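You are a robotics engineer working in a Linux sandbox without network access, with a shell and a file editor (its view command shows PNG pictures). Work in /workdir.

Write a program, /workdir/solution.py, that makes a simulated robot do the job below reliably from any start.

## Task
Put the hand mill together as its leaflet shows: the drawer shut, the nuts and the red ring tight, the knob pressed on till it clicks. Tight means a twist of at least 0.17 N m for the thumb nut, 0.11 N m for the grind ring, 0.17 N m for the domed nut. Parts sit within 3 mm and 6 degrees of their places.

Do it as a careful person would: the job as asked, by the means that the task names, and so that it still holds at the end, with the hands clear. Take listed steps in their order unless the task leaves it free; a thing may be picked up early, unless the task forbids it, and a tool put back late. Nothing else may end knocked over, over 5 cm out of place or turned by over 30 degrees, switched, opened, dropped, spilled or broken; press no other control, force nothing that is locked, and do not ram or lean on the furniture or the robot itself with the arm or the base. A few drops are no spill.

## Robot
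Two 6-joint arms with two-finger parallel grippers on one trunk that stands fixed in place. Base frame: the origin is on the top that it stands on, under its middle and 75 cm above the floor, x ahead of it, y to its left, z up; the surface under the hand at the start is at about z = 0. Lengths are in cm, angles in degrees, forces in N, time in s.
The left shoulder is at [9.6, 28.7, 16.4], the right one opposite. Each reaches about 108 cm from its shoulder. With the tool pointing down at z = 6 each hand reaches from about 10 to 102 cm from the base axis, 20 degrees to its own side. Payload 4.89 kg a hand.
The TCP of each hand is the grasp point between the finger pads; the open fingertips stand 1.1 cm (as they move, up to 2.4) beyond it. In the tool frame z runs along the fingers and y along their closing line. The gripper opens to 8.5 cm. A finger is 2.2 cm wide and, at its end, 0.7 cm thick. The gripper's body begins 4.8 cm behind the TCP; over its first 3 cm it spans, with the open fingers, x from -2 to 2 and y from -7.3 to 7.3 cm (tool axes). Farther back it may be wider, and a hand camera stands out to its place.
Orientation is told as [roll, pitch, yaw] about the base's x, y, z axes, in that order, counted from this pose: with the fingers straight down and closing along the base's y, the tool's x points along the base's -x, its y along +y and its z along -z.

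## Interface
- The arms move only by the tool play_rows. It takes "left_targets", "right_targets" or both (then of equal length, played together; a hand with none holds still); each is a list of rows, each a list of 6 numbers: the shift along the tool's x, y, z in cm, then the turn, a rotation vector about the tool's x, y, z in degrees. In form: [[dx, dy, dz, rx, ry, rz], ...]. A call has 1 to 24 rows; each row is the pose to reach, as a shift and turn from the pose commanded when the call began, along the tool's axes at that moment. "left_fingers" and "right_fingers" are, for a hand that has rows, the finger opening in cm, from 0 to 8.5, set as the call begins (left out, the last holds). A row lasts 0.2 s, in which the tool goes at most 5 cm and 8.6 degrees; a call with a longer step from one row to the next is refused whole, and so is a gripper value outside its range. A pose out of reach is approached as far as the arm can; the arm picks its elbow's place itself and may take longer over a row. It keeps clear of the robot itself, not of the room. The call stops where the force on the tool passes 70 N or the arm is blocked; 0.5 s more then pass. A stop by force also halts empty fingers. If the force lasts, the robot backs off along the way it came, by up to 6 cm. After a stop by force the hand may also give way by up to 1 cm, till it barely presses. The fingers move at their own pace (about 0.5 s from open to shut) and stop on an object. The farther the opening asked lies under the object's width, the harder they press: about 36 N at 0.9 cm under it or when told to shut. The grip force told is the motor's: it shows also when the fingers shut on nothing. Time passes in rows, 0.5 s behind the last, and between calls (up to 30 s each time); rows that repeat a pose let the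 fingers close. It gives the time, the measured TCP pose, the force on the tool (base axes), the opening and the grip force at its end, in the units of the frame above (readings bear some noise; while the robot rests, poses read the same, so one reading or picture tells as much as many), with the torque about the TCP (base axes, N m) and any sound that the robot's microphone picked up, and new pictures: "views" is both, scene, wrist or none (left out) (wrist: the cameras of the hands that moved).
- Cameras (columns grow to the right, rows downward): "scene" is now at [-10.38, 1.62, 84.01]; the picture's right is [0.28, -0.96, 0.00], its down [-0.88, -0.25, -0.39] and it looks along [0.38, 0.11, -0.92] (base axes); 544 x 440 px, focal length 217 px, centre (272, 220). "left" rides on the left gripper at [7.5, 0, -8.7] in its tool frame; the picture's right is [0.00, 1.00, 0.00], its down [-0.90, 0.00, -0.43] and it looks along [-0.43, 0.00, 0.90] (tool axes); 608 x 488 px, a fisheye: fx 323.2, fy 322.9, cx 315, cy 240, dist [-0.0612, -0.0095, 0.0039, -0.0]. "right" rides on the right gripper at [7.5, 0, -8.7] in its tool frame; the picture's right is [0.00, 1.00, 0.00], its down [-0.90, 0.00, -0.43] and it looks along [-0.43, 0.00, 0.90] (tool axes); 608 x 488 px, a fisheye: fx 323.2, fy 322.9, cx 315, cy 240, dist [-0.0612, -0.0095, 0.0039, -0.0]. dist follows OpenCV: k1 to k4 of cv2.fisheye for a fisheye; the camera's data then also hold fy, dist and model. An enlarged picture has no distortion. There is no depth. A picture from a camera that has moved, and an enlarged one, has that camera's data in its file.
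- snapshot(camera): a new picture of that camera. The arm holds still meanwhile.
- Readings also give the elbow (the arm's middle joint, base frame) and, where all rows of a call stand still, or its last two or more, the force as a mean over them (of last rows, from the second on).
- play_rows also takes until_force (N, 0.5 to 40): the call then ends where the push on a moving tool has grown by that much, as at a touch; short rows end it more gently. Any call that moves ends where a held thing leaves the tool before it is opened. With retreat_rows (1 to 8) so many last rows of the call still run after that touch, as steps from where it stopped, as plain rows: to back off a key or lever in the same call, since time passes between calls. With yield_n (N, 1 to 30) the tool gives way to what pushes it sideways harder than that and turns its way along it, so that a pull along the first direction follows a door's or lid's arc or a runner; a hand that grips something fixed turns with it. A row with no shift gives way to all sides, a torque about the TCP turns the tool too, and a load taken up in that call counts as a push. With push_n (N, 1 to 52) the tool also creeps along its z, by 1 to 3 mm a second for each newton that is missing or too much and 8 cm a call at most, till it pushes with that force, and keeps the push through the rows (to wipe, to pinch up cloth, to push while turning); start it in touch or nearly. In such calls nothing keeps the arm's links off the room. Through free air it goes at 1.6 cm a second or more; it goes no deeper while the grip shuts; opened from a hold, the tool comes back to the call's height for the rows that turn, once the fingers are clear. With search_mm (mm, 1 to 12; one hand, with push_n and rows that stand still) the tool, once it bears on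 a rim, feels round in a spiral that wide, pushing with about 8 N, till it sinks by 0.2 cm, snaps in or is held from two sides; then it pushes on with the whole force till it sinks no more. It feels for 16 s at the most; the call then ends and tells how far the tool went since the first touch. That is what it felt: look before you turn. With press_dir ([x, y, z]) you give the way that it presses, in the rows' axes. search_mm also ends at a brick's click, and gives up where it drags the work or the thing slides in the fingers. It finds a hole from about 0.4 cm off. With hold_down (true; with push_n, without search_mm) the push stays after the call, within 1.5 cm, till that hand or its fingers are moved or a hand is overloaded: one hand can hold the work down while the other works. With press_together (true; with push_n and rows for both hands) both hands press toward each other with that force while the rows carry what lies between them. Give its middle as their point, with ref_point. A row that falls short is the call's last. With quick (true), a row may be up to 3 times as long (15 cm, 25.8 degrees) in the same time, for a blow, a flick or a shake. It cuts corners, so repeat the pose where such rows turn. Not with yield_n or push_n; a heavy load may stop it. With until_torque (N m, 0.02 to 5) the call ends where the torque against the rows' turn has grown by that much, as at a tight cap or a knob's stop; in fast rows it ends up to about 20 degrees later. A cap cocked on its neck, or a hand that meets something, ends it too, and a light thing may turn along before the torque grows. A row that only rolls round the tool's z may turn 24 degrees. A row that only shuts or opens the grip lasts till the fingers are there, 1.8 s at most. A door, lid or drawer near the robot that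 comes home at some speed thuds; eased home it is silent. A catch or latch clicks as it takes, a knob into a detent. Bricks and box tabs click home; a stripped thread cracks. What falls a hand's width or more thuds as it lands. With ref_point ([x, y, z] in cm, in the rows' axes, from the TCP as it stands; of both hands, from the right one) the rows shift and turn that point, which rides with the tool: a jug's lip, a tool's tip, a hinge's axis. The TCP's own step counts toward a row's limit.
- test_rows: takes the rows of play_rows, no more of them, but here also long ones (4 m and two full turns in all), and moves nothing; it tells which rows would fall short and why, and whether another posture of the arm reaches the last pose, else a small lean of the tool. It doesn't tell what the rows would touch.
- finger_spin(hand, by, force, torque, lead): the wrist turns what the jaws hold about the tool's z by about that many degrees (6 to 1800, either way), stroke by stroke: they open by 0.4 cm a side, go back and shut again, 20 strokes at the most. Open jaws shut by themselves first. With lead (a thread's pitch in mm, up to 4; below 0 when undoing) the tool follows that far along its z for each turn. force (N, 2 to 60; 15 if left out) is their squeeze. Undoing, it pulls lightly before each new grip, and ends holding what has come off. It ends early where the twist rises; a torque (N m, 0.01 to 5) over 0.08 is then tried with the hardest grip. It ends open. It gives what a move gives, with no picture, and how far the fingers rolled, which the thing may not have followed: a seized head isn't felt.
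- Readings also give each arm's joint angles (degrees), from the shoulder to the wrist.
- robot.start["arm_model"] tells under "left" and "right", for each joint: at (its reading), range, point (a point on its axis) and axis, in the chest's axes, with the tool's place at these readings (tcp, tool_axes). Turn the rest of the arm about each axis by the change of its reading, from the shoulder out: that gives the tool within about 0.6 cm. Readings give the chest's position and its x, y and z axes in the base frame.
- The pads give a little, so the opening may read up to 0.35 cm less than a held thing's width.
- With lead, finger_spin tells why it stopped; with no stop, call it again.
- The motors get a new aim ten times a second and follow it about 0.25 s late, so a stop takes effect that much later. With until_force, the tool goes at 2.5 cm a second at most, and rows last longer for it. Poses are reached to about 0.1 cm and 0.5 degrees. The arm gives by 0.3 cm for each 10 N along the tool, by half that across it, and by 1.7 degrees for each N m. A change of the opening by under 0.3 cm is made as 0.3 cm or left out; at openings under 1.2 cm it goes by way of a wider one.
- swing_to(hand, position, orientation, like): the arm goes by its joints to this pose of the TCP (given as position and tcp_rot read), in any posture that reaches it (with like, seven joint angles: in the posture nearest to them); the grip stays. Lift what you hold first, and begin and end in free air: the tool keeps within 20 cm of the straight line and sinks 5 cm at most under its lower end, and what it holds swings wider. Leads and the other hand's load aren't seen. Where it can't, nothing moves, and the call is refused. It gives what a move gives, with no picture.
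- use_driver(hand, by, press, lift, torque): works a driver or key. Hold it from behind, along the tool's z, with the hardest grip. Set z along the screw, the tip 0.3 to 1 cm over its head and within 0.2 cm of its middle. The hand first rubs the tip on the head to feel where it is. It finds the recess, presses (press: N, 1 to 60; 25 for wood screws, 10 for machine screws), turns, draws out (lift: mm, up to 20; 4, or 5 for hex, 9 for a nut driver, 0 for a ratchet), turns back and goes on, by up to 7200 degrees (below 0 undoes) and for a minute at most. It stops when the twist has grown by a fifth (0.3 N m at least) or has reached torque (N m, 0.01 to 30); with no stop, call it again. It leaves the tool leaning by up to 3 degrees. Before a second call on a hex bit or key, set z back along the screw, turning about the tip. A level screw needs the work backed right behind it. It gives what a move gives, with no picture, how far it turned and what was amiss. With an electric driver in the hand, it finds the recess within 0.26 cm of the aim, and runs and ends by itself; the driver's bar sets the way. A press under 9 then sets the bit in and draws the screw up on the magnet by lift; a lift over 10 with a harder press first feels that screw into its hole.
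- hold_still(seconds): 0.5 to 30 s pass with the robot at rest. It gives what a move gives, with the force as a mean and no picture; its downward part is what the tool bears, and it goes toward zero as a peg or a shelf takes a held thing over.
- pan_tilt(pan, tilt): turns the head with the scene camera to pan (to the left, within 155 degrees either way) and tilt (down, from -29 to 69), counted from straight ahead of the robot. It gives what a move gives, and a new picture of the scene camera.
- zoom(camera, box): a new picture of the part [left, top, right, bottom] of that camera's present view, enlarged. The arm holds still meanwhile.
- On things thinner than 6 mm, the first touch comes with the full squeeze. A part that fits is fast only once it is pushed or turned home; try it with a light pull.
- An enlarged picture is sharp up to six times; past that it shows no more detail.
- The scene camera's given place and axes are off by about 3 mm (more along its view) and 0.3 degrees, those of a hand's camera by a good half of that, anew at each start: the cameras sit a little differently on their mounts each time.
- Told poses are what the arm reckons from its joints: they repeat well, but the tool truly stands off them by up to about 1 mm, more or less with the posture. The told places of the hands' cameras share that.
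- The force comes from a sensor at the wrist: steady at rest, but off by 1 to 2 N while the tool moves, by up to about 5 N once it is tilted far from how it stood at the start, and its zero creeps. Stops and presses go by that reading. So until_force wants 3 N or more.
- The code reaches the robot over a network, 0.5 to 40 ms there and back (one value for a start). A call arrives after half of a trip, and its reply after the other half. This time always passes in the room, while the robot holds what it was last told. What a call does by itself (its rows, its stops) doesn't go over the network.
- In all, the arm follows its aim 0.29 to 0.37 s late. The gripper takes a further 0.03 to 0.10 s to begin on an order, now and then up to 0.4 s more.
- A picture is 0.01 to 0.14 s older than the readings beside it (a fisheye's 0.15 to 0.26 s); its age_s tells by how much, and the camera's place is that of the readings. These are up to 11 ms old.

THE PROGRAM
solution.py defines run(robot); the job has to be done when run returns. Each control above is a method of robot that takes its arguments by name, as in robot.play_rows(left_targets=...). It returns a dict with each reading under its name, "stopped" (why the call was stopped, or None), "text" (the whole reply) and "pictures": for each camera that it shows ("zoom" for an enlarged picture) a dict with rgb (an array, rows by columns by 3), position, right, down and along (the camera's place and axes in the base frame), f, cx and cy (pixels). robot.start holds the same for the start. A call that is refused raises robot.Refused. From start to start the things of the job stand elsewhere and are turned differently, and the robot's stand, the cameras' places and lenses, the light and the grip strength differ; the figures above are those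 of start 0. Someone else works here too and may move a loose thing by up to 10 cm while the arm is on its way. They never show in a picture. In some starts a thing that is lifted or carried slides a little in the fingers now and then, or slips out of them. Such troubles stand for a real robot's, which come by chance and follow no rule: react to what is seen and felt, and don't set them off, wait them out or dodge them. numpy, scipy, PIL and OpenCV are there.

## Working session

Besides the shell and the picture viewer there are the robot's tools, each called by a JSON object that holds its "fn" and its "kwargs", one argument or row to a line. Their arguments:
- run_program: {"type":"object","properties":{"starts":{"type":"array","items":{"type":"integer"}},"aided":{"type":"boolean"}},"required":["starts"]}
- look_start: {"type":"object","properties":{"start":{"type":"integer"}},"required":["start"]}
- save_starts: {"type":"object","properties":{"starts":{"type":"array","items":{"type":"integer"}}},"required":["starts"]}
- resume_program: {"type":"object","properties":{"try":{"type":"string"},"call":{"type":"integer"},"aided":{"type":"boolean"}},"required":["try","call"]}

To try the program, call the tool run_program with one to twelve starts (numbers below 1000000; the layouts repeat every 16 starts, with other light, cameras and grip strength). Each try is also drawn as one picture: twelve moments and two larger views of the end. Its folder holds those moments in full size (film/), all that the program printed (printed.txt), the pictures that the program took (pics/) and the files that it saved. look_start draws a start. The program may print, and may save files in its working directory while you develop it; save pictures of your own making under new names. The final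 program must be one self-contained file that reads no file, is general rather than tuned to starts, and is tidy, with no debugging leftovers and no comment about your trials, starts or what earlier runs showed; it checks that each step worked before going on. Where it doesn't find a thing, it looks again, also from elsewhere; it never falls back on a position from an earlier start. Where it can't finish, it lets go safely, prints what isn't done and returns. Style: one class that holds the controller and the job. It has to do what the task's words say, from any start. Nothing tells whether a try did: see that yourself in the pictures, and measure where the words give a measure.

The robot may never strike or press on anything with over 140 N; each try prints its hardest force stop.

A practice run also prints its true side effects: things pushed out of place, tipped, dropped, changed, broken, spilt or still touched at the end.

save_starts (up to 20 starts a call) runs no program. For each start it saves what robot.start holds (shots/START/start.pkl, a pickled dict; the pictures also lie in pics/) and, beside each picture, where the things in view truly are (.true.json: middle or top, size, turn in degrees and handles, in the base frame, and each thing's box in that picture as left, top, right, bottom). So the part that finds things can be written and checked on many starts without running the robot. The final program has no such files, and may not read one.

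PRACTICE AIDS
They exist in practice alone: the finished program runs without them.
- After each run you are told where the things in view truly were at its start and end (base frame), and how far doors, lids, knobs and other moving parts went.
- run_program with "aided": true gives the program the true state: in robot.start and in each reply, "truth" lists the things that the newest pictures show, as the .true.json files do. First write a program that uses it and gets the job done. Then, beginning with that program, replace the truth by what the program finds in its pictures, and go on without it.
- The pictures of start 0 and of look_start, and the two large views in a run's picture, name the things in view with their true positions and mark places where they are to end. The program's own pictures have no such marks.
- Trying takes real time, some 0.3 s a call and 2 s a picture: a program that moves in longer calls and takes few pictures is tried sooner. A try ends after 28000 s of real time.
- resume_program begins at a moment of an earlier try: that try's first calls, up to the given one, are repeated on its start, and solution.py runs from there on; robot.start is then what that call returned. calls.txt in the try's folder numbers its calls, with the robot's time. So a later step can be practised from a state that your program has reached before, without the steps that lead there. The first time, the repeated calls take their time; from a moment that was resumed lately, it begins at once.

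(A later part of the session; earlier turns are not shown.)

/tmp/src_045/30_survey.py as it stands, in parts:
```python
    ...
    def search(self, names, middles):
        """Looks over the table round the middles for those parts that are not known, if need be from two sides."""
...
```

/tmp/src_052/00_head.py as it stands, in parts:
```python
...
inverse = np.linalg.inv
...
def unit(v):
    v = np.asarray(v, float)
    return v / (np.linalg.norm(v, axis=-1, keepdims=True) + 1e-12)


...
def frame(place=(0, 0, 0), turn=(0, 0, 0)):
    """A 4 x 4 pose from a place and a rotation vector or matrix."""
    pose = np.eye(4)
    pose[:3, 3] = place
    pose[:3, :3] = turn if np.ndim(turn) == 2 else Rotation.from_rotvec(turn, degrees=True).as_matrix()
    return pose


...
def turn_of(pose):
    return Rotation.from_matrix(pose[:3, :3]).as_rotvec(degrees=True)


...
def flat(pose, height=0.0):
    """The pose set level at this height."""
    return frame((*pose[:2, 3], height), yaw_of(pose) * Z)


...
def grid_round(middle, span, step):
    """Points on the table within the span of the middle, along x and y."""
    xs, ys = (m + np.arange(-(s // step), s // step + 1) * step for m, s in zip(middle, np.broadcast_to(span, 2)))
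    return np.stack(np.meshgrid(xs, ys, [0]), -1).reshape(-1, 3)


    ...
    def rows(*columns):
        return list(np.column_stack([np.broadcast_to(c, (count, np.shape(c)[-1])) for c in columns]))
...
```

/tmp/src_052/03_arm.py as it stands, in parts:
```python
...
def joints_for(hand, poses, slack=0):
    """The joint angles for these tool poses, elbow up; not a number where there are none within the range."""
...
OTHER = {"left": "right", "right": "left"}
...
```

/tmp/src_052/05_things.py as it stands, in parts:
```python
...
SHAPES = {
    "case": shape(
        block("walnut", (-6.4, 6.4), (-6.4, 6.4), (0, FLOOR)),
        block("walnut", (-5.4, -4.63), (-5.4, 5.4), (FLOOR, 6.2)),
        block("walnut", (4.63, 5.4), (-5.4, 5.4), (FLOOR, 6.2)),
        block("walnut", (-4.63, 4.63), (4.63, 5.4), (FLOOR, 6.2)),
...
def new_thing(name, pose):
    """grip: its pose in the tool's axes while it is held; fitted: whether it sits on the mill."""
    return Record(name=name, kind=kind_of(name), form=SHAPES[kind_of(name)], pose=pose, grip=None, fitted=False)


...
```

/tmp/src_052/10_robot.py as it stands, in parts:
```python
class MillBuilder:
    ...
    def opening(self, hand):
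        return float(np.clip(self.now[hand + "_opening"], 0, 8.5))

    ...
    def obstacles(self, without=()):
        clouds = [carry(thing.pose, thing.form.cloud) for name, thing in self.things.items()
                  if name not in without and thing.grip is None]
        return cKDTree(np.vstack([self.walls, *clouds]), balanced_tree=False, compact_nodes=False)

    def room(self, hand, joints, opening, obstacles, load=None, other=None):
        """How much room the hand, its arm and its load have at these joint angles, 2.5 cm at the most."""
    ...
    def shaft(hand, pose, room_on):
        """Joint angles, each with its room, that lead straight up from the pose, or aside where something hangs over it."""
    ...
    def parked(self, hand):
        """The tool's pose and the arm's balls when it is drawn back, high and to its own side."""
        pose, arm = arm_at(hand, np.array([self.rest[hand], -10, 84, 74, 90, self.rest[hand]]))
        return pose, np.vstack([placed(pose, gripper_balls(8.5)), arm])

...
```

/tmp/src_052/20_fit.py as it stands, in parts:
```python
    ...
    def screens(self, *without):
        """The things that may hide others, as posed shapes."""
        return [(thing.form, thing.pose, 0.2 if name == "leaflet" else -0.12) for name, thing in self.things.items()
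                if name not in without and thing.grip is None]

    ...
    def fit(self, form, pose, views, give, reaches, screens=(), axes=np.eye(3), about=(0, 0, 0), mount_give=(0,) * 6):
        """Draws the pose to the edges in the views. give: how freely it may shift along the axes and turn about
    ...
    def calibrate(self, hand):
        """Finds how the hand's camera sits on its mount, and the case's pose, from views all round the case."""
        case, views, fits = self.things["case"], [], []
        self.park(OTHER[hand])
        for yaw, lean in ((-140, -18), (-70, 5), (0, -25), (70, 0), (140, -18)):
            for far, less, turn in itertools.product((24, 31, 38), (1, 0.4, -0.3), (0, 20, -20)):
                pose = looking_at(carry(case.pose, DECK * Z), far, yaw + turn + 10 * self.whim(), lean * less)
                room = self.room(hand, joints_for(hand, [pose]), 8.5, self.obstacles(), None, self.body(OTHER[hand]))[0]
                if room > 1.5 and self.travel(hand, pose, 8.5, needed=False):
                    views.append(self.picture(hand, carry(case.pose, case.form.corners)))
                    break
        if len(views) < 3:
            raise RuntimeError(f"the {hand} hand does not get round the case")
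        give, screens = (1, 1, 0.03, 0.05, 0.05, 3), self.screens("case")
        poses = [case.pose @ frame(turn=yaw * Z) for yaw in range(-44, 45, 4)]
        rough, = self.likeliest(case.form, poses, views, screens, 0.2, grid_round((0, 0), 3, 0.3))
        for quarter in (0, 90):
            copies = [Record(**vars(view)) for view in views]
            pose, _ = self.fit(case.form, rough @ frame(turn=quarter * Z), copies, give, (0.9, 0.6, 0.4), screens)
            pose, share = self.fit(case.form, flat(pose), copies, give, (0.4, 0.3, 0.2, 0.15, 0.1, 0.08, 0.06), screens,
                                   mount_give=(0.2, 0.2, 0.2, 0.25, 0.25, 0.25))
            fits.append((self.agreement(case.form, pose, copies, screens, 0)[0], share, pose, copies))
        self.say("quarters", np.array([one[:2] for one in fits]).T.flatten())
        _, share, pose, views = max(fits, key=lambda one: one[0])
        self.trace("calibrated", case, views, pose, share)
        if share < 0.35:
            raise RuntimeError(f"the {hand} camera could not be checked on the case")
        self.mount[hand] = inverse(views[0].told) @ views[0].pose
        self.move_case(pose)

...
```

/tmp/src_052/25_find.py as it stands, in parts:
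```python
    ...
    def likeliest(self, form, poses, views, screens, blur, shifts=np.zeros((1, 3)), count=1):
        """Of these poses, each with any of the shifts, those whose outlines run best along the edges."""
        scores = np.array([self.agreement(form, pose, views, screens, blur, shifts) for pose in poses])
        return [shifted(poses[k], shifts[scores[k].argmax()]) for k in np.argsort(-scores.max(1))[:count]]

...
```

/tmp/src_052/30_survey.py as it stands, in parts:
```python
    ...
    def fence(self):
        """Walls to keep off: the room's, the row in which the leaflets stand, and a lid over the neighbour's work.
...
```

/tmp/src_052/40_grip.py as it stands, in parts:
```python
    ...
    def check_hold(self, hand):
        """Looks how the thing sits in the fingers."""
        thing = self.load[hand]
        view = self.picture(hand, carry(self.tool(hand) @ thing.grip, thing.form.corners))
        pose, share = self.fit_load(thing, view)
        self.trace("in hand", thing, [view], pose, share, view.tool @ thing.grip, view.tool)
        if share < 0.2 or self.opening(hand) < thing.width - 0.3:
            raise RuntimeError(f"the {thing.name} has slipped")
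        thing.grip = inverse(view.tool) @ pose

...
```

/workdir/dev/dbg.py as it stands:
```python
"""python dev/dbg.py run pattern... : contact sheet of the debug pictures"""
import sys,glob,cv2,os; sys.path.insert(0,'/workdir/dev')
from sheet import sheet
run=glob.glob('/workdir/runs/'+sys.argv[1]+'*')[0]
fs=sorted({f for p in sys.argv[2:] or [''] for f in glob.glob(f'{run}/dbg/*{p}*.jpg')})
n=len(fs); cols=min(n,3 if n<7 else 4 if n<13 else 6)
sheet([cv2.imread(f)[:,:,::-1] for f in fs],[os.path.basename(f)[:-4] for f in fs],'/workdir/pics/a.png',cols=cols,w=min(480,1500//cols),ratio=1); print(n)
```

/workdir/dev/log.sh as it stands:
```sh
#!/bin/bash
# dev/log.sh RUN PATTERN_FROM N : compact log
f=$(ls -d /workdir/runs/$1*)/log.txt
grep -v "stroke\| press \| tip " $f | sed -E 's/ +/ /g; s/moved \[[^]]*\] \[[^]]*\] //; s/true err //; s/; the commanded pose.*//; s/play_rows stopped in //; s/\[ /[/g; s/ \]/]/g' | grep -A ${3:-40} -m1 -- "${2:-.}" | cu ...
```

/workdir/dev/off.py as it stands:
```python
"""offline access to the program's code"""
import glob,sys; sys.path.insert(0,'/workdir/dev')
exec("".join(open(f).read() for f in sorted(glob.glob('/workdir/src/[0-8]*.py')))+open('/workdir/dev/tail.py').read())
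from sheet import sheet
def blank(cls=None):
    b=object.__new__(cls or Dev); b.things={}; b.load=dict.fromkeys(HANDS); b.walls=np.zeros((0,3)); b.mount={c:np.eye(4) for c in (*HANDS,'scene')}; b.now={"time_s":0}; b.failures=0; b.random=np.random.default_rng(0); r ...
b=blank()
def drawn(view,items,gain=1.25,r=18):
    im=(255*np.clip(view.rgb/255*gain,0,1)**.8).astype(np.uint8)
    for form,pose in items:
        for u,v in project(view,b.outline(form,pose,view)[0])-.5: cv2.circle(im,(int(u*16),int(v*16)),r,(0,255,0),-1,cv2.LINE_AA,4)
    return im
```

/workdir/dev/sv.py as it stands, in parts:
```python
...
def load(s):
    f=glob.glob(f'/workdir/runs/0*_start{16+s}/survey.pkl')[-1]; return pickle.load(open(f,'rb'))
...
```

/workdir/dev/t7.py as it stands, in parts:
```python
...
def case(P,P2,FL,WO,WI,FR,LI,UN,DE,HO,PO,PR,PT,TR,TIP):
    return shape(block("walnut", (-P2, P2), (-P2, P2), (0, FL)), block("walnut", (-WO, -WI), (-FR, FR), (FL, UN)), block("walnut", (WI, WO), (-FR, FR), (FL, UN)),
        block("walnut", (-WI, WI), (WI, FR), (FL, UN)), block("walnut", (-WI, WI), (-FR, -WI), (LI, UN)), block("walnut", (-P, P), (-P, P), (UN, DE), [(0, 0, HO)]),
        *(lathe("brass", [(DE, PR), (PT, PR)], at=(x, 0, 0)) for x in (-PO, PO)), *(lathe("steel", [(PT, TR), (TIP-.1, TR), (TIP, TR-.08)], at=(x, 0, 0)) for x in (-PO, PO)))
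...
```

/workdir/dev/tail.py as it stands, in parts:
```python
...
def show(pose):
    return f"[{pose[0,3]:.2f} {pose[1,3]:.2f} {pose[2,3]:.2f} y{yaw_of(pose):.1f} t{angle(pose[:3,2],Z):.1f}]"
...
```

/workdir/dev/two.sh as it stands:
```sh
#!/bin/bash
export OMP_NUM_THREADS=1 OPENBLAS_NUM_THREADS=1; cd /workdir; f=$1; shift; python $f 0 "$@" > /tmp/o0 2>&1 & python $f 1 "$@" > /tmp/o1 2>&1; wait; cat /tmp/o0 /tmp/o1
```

View /workdir/pics/a.png

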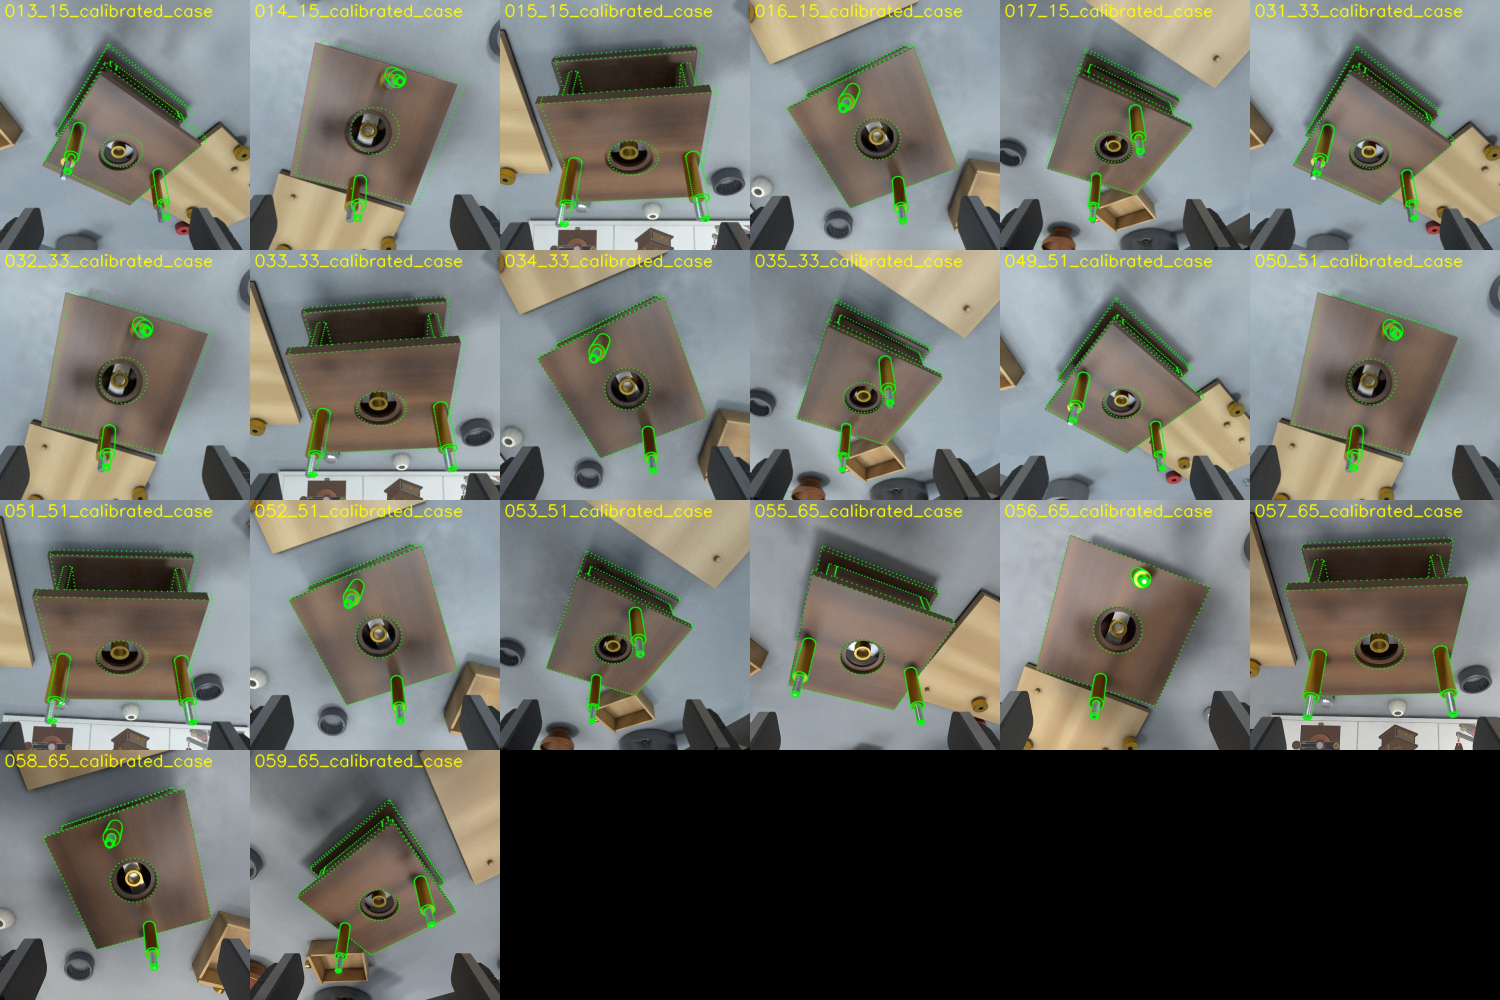

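```bash
cd /workdir && grep -h "calibrated" runs/05[2]*/log.txt runs/04[045]*/log.txt | sed -E 's/.*share ([0-9.]+).*/\1/' | sort | tr '\n' ' '; echo; grep "calibrated" runs/052_start113/log.txt | cut -c1-160; cat > dev/cal.py <<'EOF'
exec(open('/workdir/dev/off.py').read())
b.say=lambda *a:None
for f in sorted(glob.glob('/workdir/runs/052_start113/dbg/*calibrated_case.pkl')):
    D=pickle.load(open(f,'rb')); V=D['views']; b.things={n:new_thing(n,p) for n,p in D['things'].items()}
    form=SHAPES['case']; pose=D['pose']; screens=b.screens('case')
    m=inverse(V[0].told)@V[0].pose; print(f[-28:],'mount',m[:3,3],turn_of(m))
    give=(1,1,.03,.05,.05,3)
    for k in range(4):
        pose,share=b.fit(form,flat(pose),V,give,(.6,.4,.3,.2,.15,.1,.08,.06),screens,mount_give=(.2,.2,.2,.25,.25,.25))
        m=inverse(V[0].told)@V[0].pose; print('   ',show(pose),f'{share:.2f}',m[:3,3],turn_of(m))
EOF
python dev/cal.py
```

```text
0.12 0.12 0.12 0.13 0.13 0.29 0.33 0.37 0.50 0.54 0.55 0.56 0.57 0.57 0.57 0.57 0.58 0.58 0.58 0.59 0.59 0.59 0.59 0.60 0.60 0.60 0.60 0.61 0.61 0.61 0.61 0.61 0.61 0.61 0.61 0.62 0.62 0.62 0.62 0.62 0.62 0.62 0.62 0.62 0.63 0.63 0.63 0.64 0.64 0.64 0.64 0.64 0.64 0.64 0.65 0.65 0.65 0.65 0.65 0.65 0.65 0.65 0.66 0.66 0.66 0.66 0.66 0.66 0.66 0.66 0.66 0.67 0.67 0.67 0.67 0.67 0.67 0.68 0.68 0.68 0.68 0.68 0.68 0.68 0.68 0.68 0.69 0.69 0.69 0.69 0.69 0.70 0.70 0.70 0.70 0.72 0.76 
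#15 28s/26 calibrated case [32.74 13.82 -0.10 y-85.3 t0.0] share 0.29 moved [ 0.46  0.22 -0.1 ] [-0.01 -0.01  1.18] | true err [-0.33 -0.03  0.14] yaw -85 tilt 
#33 62s/51 calibrated case [32.62 13.80 -0.05 y-85.4 t0.0] share 0.33 moved [ 0.35  0.21 -0.06] [-0.01 -0.01  1.09] | true err [-0.22 -0.01  0.09] yaw -85 tilt 
#51 96s/79 calibrated case [32.54 13.80 0.01 y-85.1 t0.0] share 0.37 moved [ 0.27  0.2  -0.  ] [0.01 0.02 1.33] | true err [-0.14 -0.    0.03] yaw -85 tilt 0
#65 136s/99 calibrated case [32.26 13.85 0.03 y-85.1 t0.0] share 0.59 moved [-0.29  0.05  0.03] [0.   0.01 0.02] | true err [ 0.14 -0.05  0.01] yaw -85 tilt 0
/dbg/018_calibrated_case.pkl mount [ 0.   -0.05 -0.05] [ 0.25  0.07 -0.12]
    [32.41 13.73 0.05 y-85.2 t0.1] 0.65 [ 0.21 -0.26 -0.36] [ 0.06  0.25 -0.11]
    [32.41 13.73 0.05 y-85.2 t0.1] 0.64 [ 0.21 -0.27 -0.37] [ 0.04  0.26 -0.12]
    [32.41 13.73 0.05 y-85.2 t0.1] 0.64 [ 0.21 -0.27 -0.37] [ 0.04  0.26 -0.12]
    [32.41 13.73 0.05 y-85.2 t0.1] 0.64 [ 0.21 -0.27 -0.37] [ 0.04  0.26 -0.12]
/dbg/036_calibrated_case.pkl mount [ 0.09 -0.11 -0.22] [ 0.19  0.09 -0.02]
    [32.41 13.73 0.00 y-85.2 t0.0] 0.61 [ 0.22 -0.28 -0.32] [ 0.11  0.2  -0.15]
    [32.41 13.73 0.00 y-85.1 t0.0] 0.62 [ 0.21 -0.28 -0.31] [ 0.1   0.24 -0.2 ]
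    [32.41 13.73 0.00 y-85.1 t0.0] 0.62 [ 0.2  -0.28 -0.31] [ 0.1   0.25 -0.23]
    [32.41 13.73 0.00 y-85.1 t0.0] 0.62 [ 0.2  -0.28 -0.31] [ 0.1   0.26 -0.24]
/dbg/054_calibrated_case.pkl mount [ 0.11 -0.17 -0.3 ] [ 0.08  0.03 -0.1 ]
    [32.41 13.73 0.02 y-85.1 t0.1] 0.59 [ 0.16 -0.28 -0.37] [-0.    0.33 -0.25]
    [32.41 13.73 0.02 y-84.9 t0.1] 0.59 [ 0.13 -0.29 -0.36] [-0.01  0.41 -0.36]
    [32.41 13.73 0.02 y-84.9 t0.1] 0.59 [ 0.11 -0.29 -0.36] [-0.01  0.46 -0.42]
    [32.41 13.73 0.02 y-84.8 t0.1] 0.59 [ 0.1  -0.29 -0.36] [-0.01  0.48 -0.45]
/dbg/060_calibrated_case.pkl mount [-0.04  0.02  0.05] [-0.07  0.17 -0.05]
    [32.25 13.85 0.03 y-85.0 t0.0] 0.59 [-0.06  0.02  0.05] [-0.07  0.24 -0.12]
    [32.25 13.85 0.03 y-85.0 t0.0] 0.59 [-0.08  0.02  0.05] [-0.07  0.28 -0.18]
    [32.25 13.85 0.03 y-84.9 t0.0] 0.58 [-0.09  0.02  0.05] [-0.07  0.32 -0.22]
    [32.25 13.85 0.03 y-84.9 t0.0] 0.58 [-0.1   0.02  0.05] [-0.07  0.34 -0.24]
```

```bash
cd /workdir && cat > dev/cal.py <<'EOF'
exec(open('/workdir/dev/off.py').read())
b.say=lambda *a:None; R=np.random.default_rng(int(sys.argv[1])); rows=[]
fs=sorted(glob.glob('/workdir/runs/052_*/dbg/*calibrated_case.pkl'))[int(sys.argv[1])::2]
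for f in fs:
    D=pickle.load(open(f,'rb')); b.things={n:new_thing(n,p) for n,p in D['things'].items()}
    form=SHAPES['case']; screens=b.screens('case'); give=(1,1,.03,.05,.05,3); row=[]
    err=frame(0.6*unit(R.normal(size=3)),0.3*unit(R.normal(size=3)))
    V=D['views']
    for v in V: v.pose=v.pose@err
    poses=[D['pose']@frame((.5,-.4,0),yaw*Z) for yaw in range(-10,11,4)]
    rough,=b.likeliest(form,poses,V,screens,.2,grid_round((0,0),3,.3))
    for plan in ([((.9,.6,.4),0),((.4,.3,.2,.15,.1,.08,.06),.2)], [((.9,.7,.6,.5,.4,.3,.2,.15,.1,.08,.06),.3)], [((1.2,.9,.7,.6,.5),.3),((.5,.4,.3,.2,.15,.1,.08,.06),.2)]):
        C=[Record(**vars(v)) for v in V]; pose=rough
        for reaches,m in plan: pose,share=b.fit(form,flat(pose),C,give,reaches,screens,mount_give=np.array((m,m,m,.25,.25,.25))*(m>0))
        row.append(f'{share:.2f}')
    print(f[14:26],*row,flush=True)
EOF
dev/two.sh dev/cal.py
```

```text
052_start112 0.66 0.66 0.66
052_start113 0.19 0.64 0.65
052_start113 0.30 0.32 0.59
052_start114 0.62 0.62 0.62
052_start115 0.62 0.62 0.62
052_start116 0.18 0.69 0.69
052_start117 0.76 0.76 0.76
052_start120 0.26 0.60 0.60
052_start123 0.20 0.23 0.60
052_start124 0.30 0.63 0.63
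052_start126 0.57 0.58 0.57
052_start112 0.23 0.23 0.61
052_start113 0.27 0.62 0.62
052_start113 0.29 0.59 0.58
052_start114 0.30 0.58 0.58
052_start115 0.34 0.65 0.65
052_start116 0.24 0.59 0.59
052_start117 0.28 0.65 0.65
052_start120 0.28 0.67 0.67
052_start123 0.21 0.31 0.65
052_start124 0.72 0.72 0.72
052_start126 0.56 0.56 0.57
```

```bash
cd /workdir && cat > /tmp/p3.py <<'EOF'
import sys; sys.path.insert(0,'/workdir/dev'); from ed import *
cut('src/20_fit.py','            copies = [Record(**vars(view)) for view in views]\n','            fits.append(','''            copies, pose = [Record(**vars(view)) for view in views], rough @ frame(turn=quarter * Z)
            for reaches in ((1.2, 0.9, 0.7, 0.6, 0.5), (0.5, 0.4, 0.3, 0.2, 0.15, 0.1, 0.08, 0.06)):
                pose, share = self.fit(case.form, flat(pose), copies, give, reaches, screens, mount_give=(0.25,) * 6)
''')
sub('src/20_fit.py','''        if share < 0.35:
            raise RuntimeError(f"the {hand} camera''','''        if share < 0.42:
            raise RuntimeError(f"the {hand} camera''')
EOF
python /tmp/p3.py; cat > dev/shares.py <<'EOF'
import re,glob,sys,numpy as np
tag=sys.argv[1]; rows={}
for f in [f for r in sys.argv[2:] for f in glob.glob(f'/workdir/runs/{r}*/log.txt')]:
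    for l in open(f):
        m=re.search(tag+r' ([a-z ]+?) \[.*share ([\d.]+).*true err \[([^]]*)\]',l)
        if m:
            e=np.linalg.norm(np.array(m[3].split(),float)); rows.setdefault(m[1].split()[-1],[]).append((float(m[2]),e))
for k,r in rows.items():
    r=np.array(r); g=np.sort(r[r[:,1]<.45,0]); bad=np.sort(r[r[:,1]>=.45,0])
    print(f'{k:8} n={len(g)} low',g[:7].round(2),'median',np.median(g).round(2) if len(g) else '','| wrong high',bad[::-1][:7].round(2))
EOF
python dev/shares.py "in hand" 04[045] 052; echo; python dev/shares.py "last look" 04[045] 052; echo; python dev/shares.py sits 05
```

```text
bridge   n=94 low [0.7  0.76 0.78 0.78 0.8  0.82 0.82] median 0.87 | wrong high [0.44 0.36 0.35 0.35 0.33]
drawer   n=99 low [0.6  0.63 0.63 0.63 0.64 0.66 0.66] median 0.74 | wrong high [0.47 0.46 0.44 0.44 0.43 0.39 0.39]
spindle  n=89 low [0.45 0.47 0.51 0.53 0.54 0.55 0.55] median 0.69 | wrong high [0.72 0.71 0.6  0.58 0.34]
cone     n=108 low [0.13 0.13 0.23 0.3  0.31 0.33 0.37] median 0.58 | wrong high []
burr     n=86 low [0.53 0.79 0.81 0.82 0.82 0.82 0.82] median 0.9 | wrong high []
hopper   n=89 low [0.53 0.58 0.68 0.72 0.72 0.75 0.77] median 0.89 | wrong high [0.51 0.51]
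nut      n=160 low [0.34 0.35 0.36 0.36 0.37 0.37 0.37] median 0.49 | wrong high []
ring     n=74 low [0.52 0.53 0.55 0.56 0.56 0.57 0.59] median 0.69 | wrong high [0.43 0.43]
spring   n=71 low [0.33 0.35 0.39 0.41 0.42 0.42 0.43] median 0.6 | wrong high []
collar   n=70 low [0.42 0.55 0.59 0.6  0.61 0.62 0.62] median 0.71 | wrong high []
crank    n=83 low [0.53 0.54 0.56 0.6  0.61 0.63 0.66] median 0.74 | wrong high []
dome     n=74 low [0.13 0.28 0.3  0.39 0.48 0.49 0.49] median 0.65 | wrong high [0.33]
knob     n=69 low [0.27 0.31 0.32 0.35 0.36 0.37 0.39] median 0.51 | wrong high [0.24]
case     n=12 low [0.45 0.45 0.45 0.47 0.49 0.49 0.5 ] median 0.5 | wrong high []

bridge   n=59 low [0.67 0.73 0.73 0.75 0.75 0.76 0.76] median 0.83 | wrong high [0.49 0.08]
drawer   n=58 low [0.47 0.53 0.57 0.62 0.64 0.67 0.68] median 0.76 | wrong high [0.48 0.47 0.45 0.02]
spindle  n=52 low [0.23 0.28 0.3  0.49 0.51 0.52 0.52] median 0.58 | wrong high []
cone     n=71 low [0.21 0.53 0.54 0.58 0.58 0.59 0.6 ] median 0.67 | wrong high []
burr     n=50 low [0.62 0.63 0.65 0.68 0.69 0.7  0.7 ] median 0.86 | wrong high [0.4]
hopper   n=55 low [0.61 0.66 0.69 0.79 0.8  0.82 0.83] median 0.92 | wrong high [0.07 0.04 0.03]
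nut      n=102 low [0.31 0.33 0.38 0.39 0.4  0.41 0.41] median 0.52 | wrong high []
ring     n=43 low [0.15 0.47 0.57 0.62 0.63 0.65 0.66] median 0.73 | wrong high []
spring   n=39 low [0.39 0.43 0.45 0.45 0.45 0.47 0.48] median 0.55 | wrong high [0.34]
collar   n=37 low [0.7  0.87 0.88 0.88 0.89 0.89 0.89] median 0.91 | wrong high []
crank    n=50 low [0.62 0.64 0.65 0.67 0.67 0.68 0.68] median 0.72 | wrong high []
dome     n=44 low [0.27 0.38 0.43 0.43 0.44 0.44 0.47] median 0.57 | wrong high []
knob     n=40 low [0.3  0.38 0.4  0.42 0.42 0.43 0.44] median 0.5 | wrong high [0.21]
case     n=11 low [0.62 0.65 0.68 0.71 0.72 0.72 0.76] median 0.72 | wrong high [0.26]

spindle  n=12 low [0.51 0.59 0.62 0.62 0.63 0.64 0.65] median 0.64 | wrong high [0.24 0.23 0.22 0.22 0.17 0.13 0.11]
cone     n=12 low [0.38 0.4  0.5  0.58 0.6  0.61 0.62] median 0.62 | wrong high [0.58]
burr     n=8 low [0.67 0.74 0.75 0.75 0.77 0.78 0.79] median 0.76 | wrong high []
hopper   n=8 low [0.74 0.76 0.8  0.83 0.84 0.86 0.86] median 0.84 | wrong high []
bridge   n=8 low [0.69 0.7  0.73 0.78 0.8  0.81 0.81] median 0.79 | wrong high []
spring   n=4 low [0.74 0.76 0.78 0.85] median 0.77 | wrong high [0.35 0.2  0.19]
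collar   n=4 low [0.81 0.85 0.86 0.86] median 0.86 | wrong high []
crank    n=4 low [0.53 0.59 0.6  0.64] median 0.6 | wrong high []
nut      n=0 low [] median  | wrong high [0.32 0.31 0.3  0.3  0.3  0.29 0.29]
```

```bash
cd /workdir && dev/log.sh 052_start120 "^#478" 60 200 | grep -v "STOP" | head -24;  grep -n "the spindle\|tip spindle" runs/052_start120/log.txt | sed -E 's/ +/ /g; s/moved \[[^]]*\] \[[^]]*\] //' | cut -c1-140 | sed -n 9,22p
```

```text
#478 1150s/1371 in hand bridge [35.88 1.44 23.24 y-66.4 t0.4] share 0.82 | [0.02 -0.05 -0.04] yaw 113 tilt 0
#483 1161s/1378 lowered bridge 1.49 [33.48, 6.97, 15.93] [-0.1, 0.2, -66.3] F [-0.3, -0.8, -0.6] T [0.06, -0.07, -0.01] o 2.4 21.8
#485 1164s/1380 lowered bridge 1.45 [33.5, 6.98, 15.89] [-0.2, 0.1, -66.3] F [-0.7, -0.4, -0.2] T [0.12, -0.09, 0.0] o 2.4 21.8
#487 1166s/1383 lowered bridge 1.39 [33.53, 7.0, 15.84] [-0.2, 0.0, -66.3] F [-0.8, -0.6, -1.0] T [0.12, -0.1, 0.01] o 2.4 21.8
#488 1169s/1387 felt [33.49, 7.0, 15.55] [0.0, 0.2, -66.4] F [-1.4, 0.3, 7.8] T [0.27, -0.05, -0.02] o 2.4 21.2
#490 1171s/1389 lowered bridge 1.08 [33.5, 7.01, 15.52] [0.0, 0.1, -66.4] F [-0.8, -0.1, 0.2] T [0.08, -0.1, 0.02] o 2.4 22.1
#492 1173s/1392 lowered bridge 1.08 [33.5, 7.01, 15.52] [0.0, 0.1, -66.4] F [-0.7, -0.6, 0.2] T [0.11, -0.1, 0.02] o 2.4 21.8
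#494 1175s/1394 lowered bridge 1.08 [33.45, 6.99, 15.52] [0.1, 0.1, -66.4] F [-0.5, -0.5, 0.4] T [0.1, -0.08, 0.02] o 2.4 22.0
#495 1191s/1415 felt [33.09, 6.16, 14.94] [0.4, -0.4, -68.9] F [-0.1, -3.5, -1.7] T [-0.03, -0.18, 0.0] o 2.4 22.2 the left tool went since the first touch: [-0.38, -0.82, -0.56] stopped in row 2 (lef
#497 1194s/1417 lowered bridge 0.46 [33.12, 6.15, 14.93] [0.4, -0.4, -68.3] F [0.5, -4.5, -0.7] T [-0.15, -0.1, -0.03] o 2.4 21.4
#499 1196s/1420 lowered bridge 0.46 [33.13, 6.13, 14.92] [0.5, -0.2, -67.8] F [0.4, -4.0, -0.4] T [-0.12, -0.12, -0.02] o 2.4 22.1
#501 1198s/1423 lowered bridge 0.47 [33.14, 6.13, 14.92] [0.1, 0.0, -67.0] F [-0.1, -3.7, -0.9] T [-0.08, -0.14, -0.01] o 2.4 21.9
#504 1202s/1427 mill case [32.59 8.98 -0.02 y105.3 t0.0] share 0.79 | [0.01 0.02 0.06] yaw 105 tilt 0
#505 1202s/1428 in hand bridge [35.88 1.45 23.82 y-66.3 t10.2] share 0.83 | [-0.04 -0.1 -0.] yaw 113 tilt 10
#510 1213s/1435 lowered bridge 1.33 [33.33, 6.53, 15.6] [0.1, -9.8, -74.9] F [-0.6, -0.3, -1.5] T [0.02, -0.1, 0.03] o 2.4 21.8
#512 1215s/1437 lowered bridge 1.25 [33.34, 6.53, 15.52] [0.1, -9.8, -74.9] F [-1.1, -0.7, -0.6] T [0.05, -0.09, 0.04] o 2.4 21.7
#514 1217s/1440 lowered bridge 1.25 [33.28, 6.51, 15.52] [0.1, -9.8, -74.9] F [-1.2, -0.3, 0.1] T [0.0, -0.16, 0.03] o 2.4 21.7
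#515 1221s/1444 felt [33.34, 6.51, 15.43] [0.4, -9.8, -75.0] F [-1.7, 0.5, 6.7] T [0.1, -0.21, 0.03] o 2.4 21.9
#517 1223s/1446 lowered bridge 1.17 [33.26, 6.6, 15.44] [0.1, -9.8, -74.9] F [-0.6, -0.6, -0.5] T [0.03, -0.14, 0.02] o 2.4 21.8
#519 1225s/1448 lowered bridge 1.12 [33.3, 6.54, 15.39] [0.2, -9.8, -74.9] F [-0.3, -0.6, 0.1] T [0.04, -0.13, 0.02] o 2.4 21.6
#521 1227s/1450 lowered bridge 1.11 [33.25, 6.58, 15.38] [0.1, -9.9, -74.9] F [-1.1, -0.4, -1.0] T [0.08, -0.12, 0.03] o 2.4 22.0
#522 1232s/1458 felt [33.23, 6.57, 14.38] [0.6, -9.9, -75.1] F [-0.3, -1.0, -0.1] T [-0.01, -0.18, 0.03] o 2.4 21.7 the left tool went since the first touch: [-0.12, 0.04, -0.93] stopped in row 2 (lef
#524 1234s/1460 lowered bridge 0.11 [33.23, 6.57, 14.38] [0.6, -9.9, -75.1] F [-0.7, -0.4, -0.7] T [-0.03, -0.14, 0.03] o 2.4 21.8
#530 1243s/1466 mill case [32.62 9.01 0.02 y105.3 t0.0] share 0.83 | [-0.02 -0.01 0.02] yaw 105 tilt 0
139:#362 935s/1146 tip spindle [32.35 9.72 5.43 y53.5 t0.2] share 0.66 | true err [-0.13 -0.03 -0.03] yaw -51 tilt 0
146:#371 951s/1157 tip spindle [32.31 9.70 5.38 y53.5 t0.3] share 0.15 | true err [-0.08 -0. 0.02] yaw -51 tilt 0
161:#397 989s/1196 tip spindle [32.31 9.70 5.39 y53.5 t0.4] share 0.13 | true err [-0.01 -0.04 0.01] yaw -44 tilt 0
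175:#423 1036s/1239 tip spindle [32.29 9.69 5.38 y53.5 t0.5] share 0.14 | true err [0.06 0.02 0.02] yaw -54 tilt 0
198:#477 1150s/1370 tip spindle [32.27 9.69 5.38 y53.5 t0.6] share 0.32 | true err [-2.04 2.86 -0.78] yaw -64 tilt 48
213:#504 1202s/1427 tip spindle [32.60 8.97 5.37 y44.9 t0.7] share 0.47 | true err [-2.77 2.35 -1.07] yaw -76 tilt 51
226:#530 1243s/1467 tip spindle [32.63 9.00 5.41 y44.9 t0.7] share 0.29 | true err [-2.18 1.85 -0.31] yaw -73 tilt 40
235:#548 1271s/1486 tip spindle [32.69 8.96 5.41 y44.9 t2.5] share 0.19 | true err [-2.3 1.66 -0.31] yaw -74 tilt 40
238:#552 1280s/1491 tip spindle [32.54 8.95 5.37 y44.7 t0.3] share 0.26 | true err [-2.15 1.92 -0.27] yaw -74 tilt 40
241:#555 1284s/1496 tip spindle [32.57 8.96 5.36 y44.7 t0.1] share 0.07 | true err [-2.18 1.92 -0.26] yaw -74 tilt 40
265:#680 1614s/1790 tip spindle [32.67 9.17 5.41 y44.9 t0.4] share 0.27 | true err [-2.22 1.74 -0.31] yaw -74 tilt 40
268:#684 1623s/1795 tip spindle [32.67 8.98 5.41 y45.0 t2.1] share 0.19 | true err [-2.25 1.69 -0.31] yaw -74 tilt 40
271:#687 1628s/1799 tip spindle [32.75 8.98 5.38 y44.7 t1.4] share 0.22 | true err [-2.5 1.95 -0.28] yaw -74 tilt 40
292:#809 1974s/2069 tip spindle [32.56 8.99 5.36 y44.7 t1.9] share 0.18 | true err [-2.05 1.72 -0.25] yaw -74 tilt 40
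```

```bash
cd /workdir && cat > /tmp/p4.py <<'EOF'
import sys; sys.path.insert(0,'/workdir/dev'); from ed import *
sub('src/40_grip.py','''        if share < 0.2 or self.opening(hand) < thing.width - 0.3:
''','''        least = 0.5 if thing.kind in ("drawer", "bridge", "crank") else 0.2
        if share < least or self.opening(hand) < thing.width - 0.3:
''')
EOF
python /tmp/p4.py; for s in 123 126 113; do grep -B4 "has slipped" runs/052_start$s/log.txt | grep -v tip | sed -E 's/ +/ /g; s/true err //; s/\[ /[/g; s/ \]/]/g' | cut -c1-190; done; grep -B3 "was missed" runs/052_start11[24]/log.txt -h | sed -E 's/ +/ /g; s/true err //; s/\[ /[/g; s/ \]/]/g' | cut -c1-190
```

```text
#286 778s/1035 lowered cone 8.32 [35.3, 12.42, 18.29] [0.0, 29.8, -2.0] F [0.1, 0.8, -2.0] T [-0.01, 0.02, 0.01] o 2.55 29.5
#288 780s/1037 lowered cone 8.04 [35.24, 12.44, 18.01] [0.1, 29.8, -1.9] F [-0.1, 0.6, -1.9] T [0.05, -0.01, -0.01] o 2.55 30.3
#290 783s/1040 lowered cone 7.32 [35.25, 12.37, 17.29] [0.2, 29.9, -1.9] F [-0.5, 1.4, -1.6] T [0.06, 0.01, -0.01] o 2.55 29.5
#291 786s/1042 felt [35.29, 12.33, 16.12] [-0.1, 29.9, -2.0] F [0.8, -0.3, 4.3] T [0.07, 0.12, -0.06] o 0.99 29.7
trying again: the cone has slipped
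#950 2351s/2529 judge dome 2 r [34.36 9.68 1.21 y90.3 t91.2] score 1.13 lead 0.61 colour 0.51 | [-0.1 0.12 0.01] yaw 89 tilt 90
#950 2351s/2530 shift dome right -60 [36.51 9.15 3.18 y-171.1 t145.7] [46.33 8.09 2.94 y-120.0 t140.0]
#952 2360s/2535 last look dome [34.41 9.61 1.21 y90.3 t91.2] share 0.60 moved [0.05 -0.07 0.] [-0. -0. -0.] | [-0.16 0.19 0.01] yaw 89 tilt 90
#957 2368s/2539 in hand dome [34.20 9.50 7.69 y94.7 t91.2] share 0.30 moved [0.29 -0. 0.01] [0. -0.01 -0.] | [-0.15 0.2 -0.27] yaw 84 tilt 91
trying again: the dome has slipped
#768 2536s/2837 STEP 6 put the cone in
#768 2536s/2839 plan cone left lean 30 cost 1.525 [51.04 16.85 2.82 y91.3 t150.0] [33.36 13.98 9.93 y-175.1 t150.0]
#771 2547s/2843 last look cone [50.99 17.35 0.03 y46.3 t0.0] share 0.66 moved [-0.03 -0.22 0.] [-0.01 -0. -0.] | [0.11 0.15 -0.03] yaw -118 tilt 0
#776 2554s/2847 in hand cone [50.88 17.36 6.51 y-88.9 t0.2] share 0.13 moved [0.02 -0. -0.] [-0. 0.01 0.] | [-0.08 0.24 -0.01] yaw -118 tilt 1
trying again: the cone has slipped
--
#798 2598s/2886 judge cone 2 r [50.90 17.58 0.01 y30.0 t0.0] score 0.93 lead 0.78 colour 0.24 | [0.1 -0.08 -0.01] yaw -118 tilt 0
#798 2598s/2890 plan cone left lean 30 cost 1.525 [50.90 16.86 2.80 y90.0 t150.0] [33.36 13.98 9.93 y-175.1 t150.0]
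#801 2611s/2895 last look cone [50.89 17.35 0.01 y30.0 t0.0] share 0.67 moved [-0.01 -0.23 0.] [-0.01 0. -0.] | [0.11 0.15 -0.01] yaw -118 tilt 0
#806 2619s/2899 in hand cone [50.87 17.30 6.49 y-90.0 t0.1] share 0.13 moved [-0.01 -0. -0.] [0. -0. -0.] | [-0.08 0.2 0.01] yaw -118 tilt 0
trying again: the cone has slipped
#224 585s/704 STEP 8 put the hopper in
#224 585s/715 plan hopper left lean 30 cost 0.0 [17.65 33.60 3.73 y132.1 t150.0] [32.23 9.58 11.38 y120.1 t150.0]
#226 593s/720 last look hopper [17.60 33.60 -0.04 y-152.9 t0.0] share 0.82 moved [-0.02 -0.03 -0.01] [0.01 0. 0.] | [0. -0. 0.04] yaw 178 tilt 0
trying again: the hopper was missed
--
#391 1061s/1362 STEP 10 screw the first nut tight
#391 1061s/1362 plan first nut right lean 0 cost 0.65 [50.93 -3.10 2.72 y-148.6 t180.0] [25.11 19.56 15.89 y-113.7 t180.0]
#394 1070s/1366 last look first nut [50.79 -3.09 -0.01 y-28.6 t0.0] share 0.49 moved [-0.14 0.01 0.] [0. -0. -0.] | [0.11 -0.01 0.01] yaw -159 tilt 0
trying again: the first nut was missed
```

```bash
cd /workdir && dev/log.sh 052_start116 "DROP spring" 400 175 | grep -v "candidates\|mill case\|sits" | awk 'NR<=12 || /trying|plan|shift|last look/' | head -40; echo; grep -B3 -m1 "no clear way" runs/052_start116/log.txt | cut -c1-200;  grep -B3 -m1 "no clear way" runs/052_start123/log.txt | cut -c1-200; tail -3 runs/052_start123/calls.txt
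```

```text
#839 2122s/2037 DROP spring 4 7 [48.05 11.85 20.12 y-40.0 t0.3]
 NOTE 840 heard: thud
trying again: the left hand did not arrive: dropped on purpose
#867 2176s/2085 judge spring 2 l [52.73 14.70 0.87 y106.4 t80.6] score 0.33 lead 0.83 colour 0.01 | [-5.95 -3.05 6.84] yaw -133 tilt 0
#872 2191s/2100 judge spring 2 l [53.18 15.70 0.93 y89.3 t68.6] score 0.22 lead 0.53 colour -0.04 | [-6.4 -3.89 6.67] yaw -133 tilt 0
#877 2207s/2118 judge spring 2 l [43.31 -2.00 1.00 y-88.3 t89.8] score 0.48 lead 0.61 colour -0.00 | [4.54 13.82 6.8] yaw -133 tilt 0
#881 2220s/2134 judge spring 2 l [54.63 30.84 0.60 y86.7 t86.3] score 0.26 lead 0.59 colour 0.00 | [-7.88 -19.01 7.16] yaw -133 tilt 0
#893 2253s/2166 judge spring 2 r [47.29 11.62 7.19 y47.5 t0.0] score 1.29 lead 0.31 colour 0.27 | [0.01 0.18 0.06] yaw -133 tilt 0
trying again: there is no way to take the spring
#910 2322s/2279 judge spring 2 l [52.91 12.02 0.60 y25.5 t89.1] score 0.12 lead 1.00 colour -0.00 | [-5.85 0.27 7.19] yaw -133 tilt 0
#914 2330s/2287 judge spring 2 l [54.02 18.26 0.85 y-73.7 t68.9] score 0.29 lead 1.07 colour 0.06 | [-6.23 -6.31 6.75] yaw -133 tilt 0
#919 2346s/2298 judge spring 2 l [51.92 10.45 0.89 y-163.8 t87.5] score 0.33 lead 0.28 colour 0.00 | [-4.47 0.82 6.88] yaw -133 tilt 0
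trying again: the spring is nowhere to be seen
#1106 2904s/2720 shift spring right -90 [33.74 -31.44 3.09 y179.7 t164.9] [48.38 -12.14 3.16 y-135.0 t180.0]
#1110 2922s/2727 last look spring [32.67 -32.11 0.69 y89.7 t88.3] share 0.34 | [14.08 43.91 7.1] yaw -133 tilt 0
trying again: the spring was met too early
trying again: the spring is nowhere to be seen
trying again: the left hand has no clear way
trying again: the left hand has no clear way
trying again: the left hand has no clear way
trying again: the left hand has no clear way
trying again: the left hand has no clear way

#1217 3229s/2958 judge spring 2 r [56.22 -25.27 0.88 y-135.7 t67.3] score 0.32 lead 0.24 colour -0.15 | true err [-8.57 36.71  6.71] yaw -133 tilt 0
#1223 3249s/2970 judge spring 2 l [24.50 -2.34 2.07 y90.2 t64.4] score 0.23 lead 0.05 colour 0.03 | true err [22.3  14.14  5.49] yaw -133 tilt 0
trying again: the spring is nowhere to be seen
trying again: the left hand has no clear way
#951 2701s/2635 judge burr 2 l [31.03 -21.36 3.02 y0.1 t63.0] score 0.26 lead 0.94 colour 0.01 | true err [13.46 36.77 -1.33] yaw -38 tilt 49
#963 2729s/2657 candidates burr [-4.03 1.05 -0.00 y-0.0 t0.0] 0.10 [10.50 -35.15 0.00 y-0.0 t0.0] 0.09 [43.06 18.33 -0.00 y-0.0 t0.0] 0.08 [-3.18 37.34 -0.00 y-0.0 t0.0] 0.08
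#967 2739s/2666 judge burr 2 l [-5.15 0.05 2.29 y96.9 t90.1] score 0.16 lead 0.00 colour -0.19 | true err [48.76 14.44 -0.19] yaw -38 tilt 49
trying again: the left hand has no clear way
997 2892.2 s play_rows
998 2893.4 s play_rows
999 2894.5 s play_rows
```

```bash
cd /workdir && cat > dev/stuck.py <<'EOF'
exec(open('/workdir/dev/off.py').read())
for run in ('052_start116','052_start123'):
    f=sorted(glob.glob(f'/workdir/runs/{run}/dbg/*judge*.pkl'),key=lambda f:int(f.split('/')[-1].split('_')[0]))[-1]
    D=pickle.load(open(f,'rb')); v=D['views'][-1]; hand=v.camera; tool=v.tool
    b.things={n:new_thing(n,p) for n,p in D['things'].items()}; b.right_edge=np.inf; b.fence()
    J=joints_for(hand,[tool],4); print(run,hand,show(tool),J)
    b.rest={'left':-15,'right':0}; other=b.parked(OTHER[hand])[1]; ob=b.obstacles()
    on=lambda way:b.room(hand,way,8.5,ob,None,other)
    print('room',on(J),'shaft',[(np.round(j),round(r,2)) for j,r in b.shaft(hand,tool,on)][::4],len(b.shaft(hand,tool,on)))
    print('park',on(joints_for(hand,[b.parked(hand)[0]])),len(b.shaft(hand,b.parked(hand)[0],on)))
EOF
python dev/stuck.py; python dev/dbg.py 052_start123 "judge_burr" >/dev/null; grep "judge burr" runs/052_start123/log.txt | sed -E 's/ +/ /g; s/true err //; s/\[ /[/g; s/ \]/]/g' | awk '{print}' | grep -E "\[-?[0-2]\.[0-9]* -?[0-2]\.[0-9]* " | cut -c1-150
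```

```text
052_start116 left [23.45 -6.84 10.81 y-120.0 t151.9] [[ 65.75  21.48 100.59 104.81 112.48 129.21]]
room [2.5] shaft [(array([ 66.,  21., 101., 105., 112., 129.]), np.float64(2.5)), (array([ 66.,  18.,  96.,  96., 112., 129.]), np.float64(2.5)), (array([ 66.,  15.,  90.,  88., 112., 129.]), np.float64(2.5)), (array([ 66.,  13.,  83.,  79., 112., 129.]), np.float64(2.5)), (array([ 66.,  13.,  75.,  71., 112., 129.]), np.float64(2.5)), (array([ 66.,  14.,  65.,  62., 112., 129.]), np.float64(2.5))] 21
park [2.5] 16
052_start123 left [-10.42 3.30 12.11 y160.0 t152.2] [[110.12   2.81 127.46 130.25 117.83  90.14]]
room [2.5] shaft [(array([110.,   3., 127., 130., 118.,  90.]), np.float64(2.5)), (array([110.,  -3., 122., 120., 118.,  90.]), np.float64(2.5)), (array([110.,  -7., 116., 110., 118.,  90.]), np.float64(2.5)), (array([110.,  -9., 109., 100., 118.,  90.]), np.float64(1.59)), (array([110., -10., 101.,  91., 118.,  90.]), np.float64(0.9)), (array([112., -10.,  94.,  84., 118.,  92.]), np.float64(1.59))] 21
park [2.5] 16
#112 327s/315 judge burr 2 l [30.09 23.58 -0.00 y-16.2 t0.0] score 0.89 lead 0.39 colour 0.41 | [0.01 0.02 0.] yaw 4 tilt 0
#332 871s/1120 judge burr 2 r [43.81 14.70 2.80 y90.9 t137.6] score 0.28 lead 0.02 colour 0.07 | [0.08 -0.11 -0.03] yaw -38 tilt 49
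#376 1002s/1233 judge burr 2 l [40.79 17.14 2.42 y84.2 t90.6] score 0.09 lead 0.47 colour -0.05 | [2.81 -2.45 -0.31] yaw -38 tilt 49
#408 1105s/1328 judge burr 2 l [42.68 13.91 2.37 y-82.5 t88.5] score 0.16 lead 0.19 colour -0.22 | [2.71 0.81 -0.3] yaw -38 tilt 49
#440 1204s/1419 judge burr 2 l [-2.94 0.47 1.94 y-154.9 t89.8] score 0.06 lead 0.05 colour -0.09 | [47.82 13.31 0.16] yaw -38 tilt 49
#606 1695s/1820 judge burr 2 r [42.36 13.26 1.85 y-83.0 t61.7] score 0.09 lead 0.02 colour -0.06 | [2.93 1.44 -0.18] yaw -38 tilt 49
#671 1887s/1975 judge burr 2 r [45.27 14.73 1.44 y-92.8 t44.9] score 0.30 lead 0.02 colour 0.08 | [-0.13 -0.16 0.02] yaw -38 tilt 49
#740 2086s/2142 judge burr 2 r [43.71 14.69 2.67 y89.5 t135.3] score 0.29 lead 0.19 colour 0.10 | [0.16 -0.08 0.07] yaw -38 tilt 49
#755 2132s/2187 judge burr 2 l [42.59 17.09 1.85 y-94.4 t88.9] score 0.10 lead 0.04 colour -0.01 | [2.81 -2.56 0.23] yaw -38 tilt 49
#867 2460s/2445 judge burr 2 l [44.90 14.60 1.28 y-91.3 t40.8] score 0.40 lead 0.18 colour -0.05 | [0.19 -0.01 0.14] yaw -38 tilt 49
#947 2692s/2622 judge burr 2 l [44.94 14.61 1.46 y-91.2 t43.9] score 0.42 lead 0.02 colour -0.19 | [0.19 -0.02 -0.] yaw -38 tilt 49
```

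```bash
cd /workdir && cat dev/mock.py | head -40; sed -n 1225,1236p runs/052_start116/calls.txt; ls runs/052_start116 | head -30 | tr '\n' ' '; ls runs/052_start116/pics | tail -4
```

```text
"""kinematic stand-in for the robot, for planning tests"""
import pickle, numpy as np
from scipy.spatial.transform import Rotation
class Mock:
    class Refused(Exception): pass
    def __init__(s, ns, start=0):
        s.ns = ns; s.start = pickle.load(open(f"/workdir/shots/{start % 16}/start.pkl", "rb")); s.now = dict(s.start); s.now.pop("pictures")
        s.pose = {h: ns["frame"](s.now[h + "_position"], Rotation.from_euler("xyz", s.now[h + "_tcp_rot"], degrees=True).as_matrix() * [-1, 1, -1]) for h in ("left", "right")}
        s.width = {h: 0 for h in s.pose}; s.log = []
    def put(s, h, P):
        s.pose[h] = P; j = s.ns["joints_for"](h, [P])[0]
        s.now[h + "_position"] = P[:3, 3].round(2); s.now[h + "_tcp_rot"] = Rotation.from_matrix(P[:3, :3] * [-1, 1, -1]).as_euler("xyz", degrees=True).round(2)
        if np.isfinite(j).all(): s.now[h + "_joint angles"] = np.insert(j, 2, 0)
        else: print("   MOCK: out of joint range", h, P[:3, 3])
    def reply(s, **k): return {**s.now, "stopped": None, "text": "", **k}
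    def play_rows(s, **a):
        for h in s.pose:
            rows = a.get(h + "_targets")
            if rows:
                assert 1 <= len(rows) <= 24
                P0 = prev = s.pose[h]
                for r in rows:
                    P = P0 @ s.ns["frame"](r[:3], r[3:]); d, t = s.ns["gap"](prev, P)
                    assert d <= 5 and (t <= 8.6 or t <= 24 and d < 1e-4), (d, t)
                    prev = P; s.log.append((h, P, s.now[h + "_opening"]))
                s.put(h, P); s.now["time_s"] += .5 + .2 * len(rows)
                if a.get(h + "_fingers") is not None: s.now[h + "_opening"] = max(a[h + "_fingers"], s.width[h])
        return s.reply()
    def hold_still(s, seconds): s.now["time_s"] += seconds + .5; return s.reply()
    def shot(s, camera):
        p = dict(s.start["pictures"][camera])
        if camera != "scene":
            P = s.pose[camera] @ s.ns["HAND_CAMERA"]; p.update(right=P[:3, 0], down=P[:3, 1], along=P[:3, 2], position=P[:3, 3])
        return p
    def snapshot(s, camera): return s.reply(pictures={camera: s.shot(camera)})
    def zoom(s, camera, box): return s.reply(pictures={"zoom": s.shot(camera)})
    def pan_tilt(s, pan, tilt): return s.snapshot("scene")
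1225 3253.3 s play_rows
1226 3254.6 s play_rows
1227 3255.7 s play_rows
1228 3258.9 s play_rows
1229 3259.0 s zoom
1230 3269.5 s play_rows
1231 3270.6 s play_rows
1232 3271.9 s play_rows
1233 3273.1 s play_rows
1234 3274.7 s play_rows
1235 3274.7 s zoom
1236 3285.3 s play_rows
calls.txt dbg film film.png log.txt pics printed.txt solution.py state_0.pkl state_1.pkl state_10.pkl state_11.pkl state_12.pkl state_13.pkl state_2.pkl state_3.pkl state_4.pkl state_5.pkl state_6.pkl state_7.pkl state_8.pkl state_9.pkl 996_zoom.json
996_zoom.png
999_zoom.json
999_zoom.png
```

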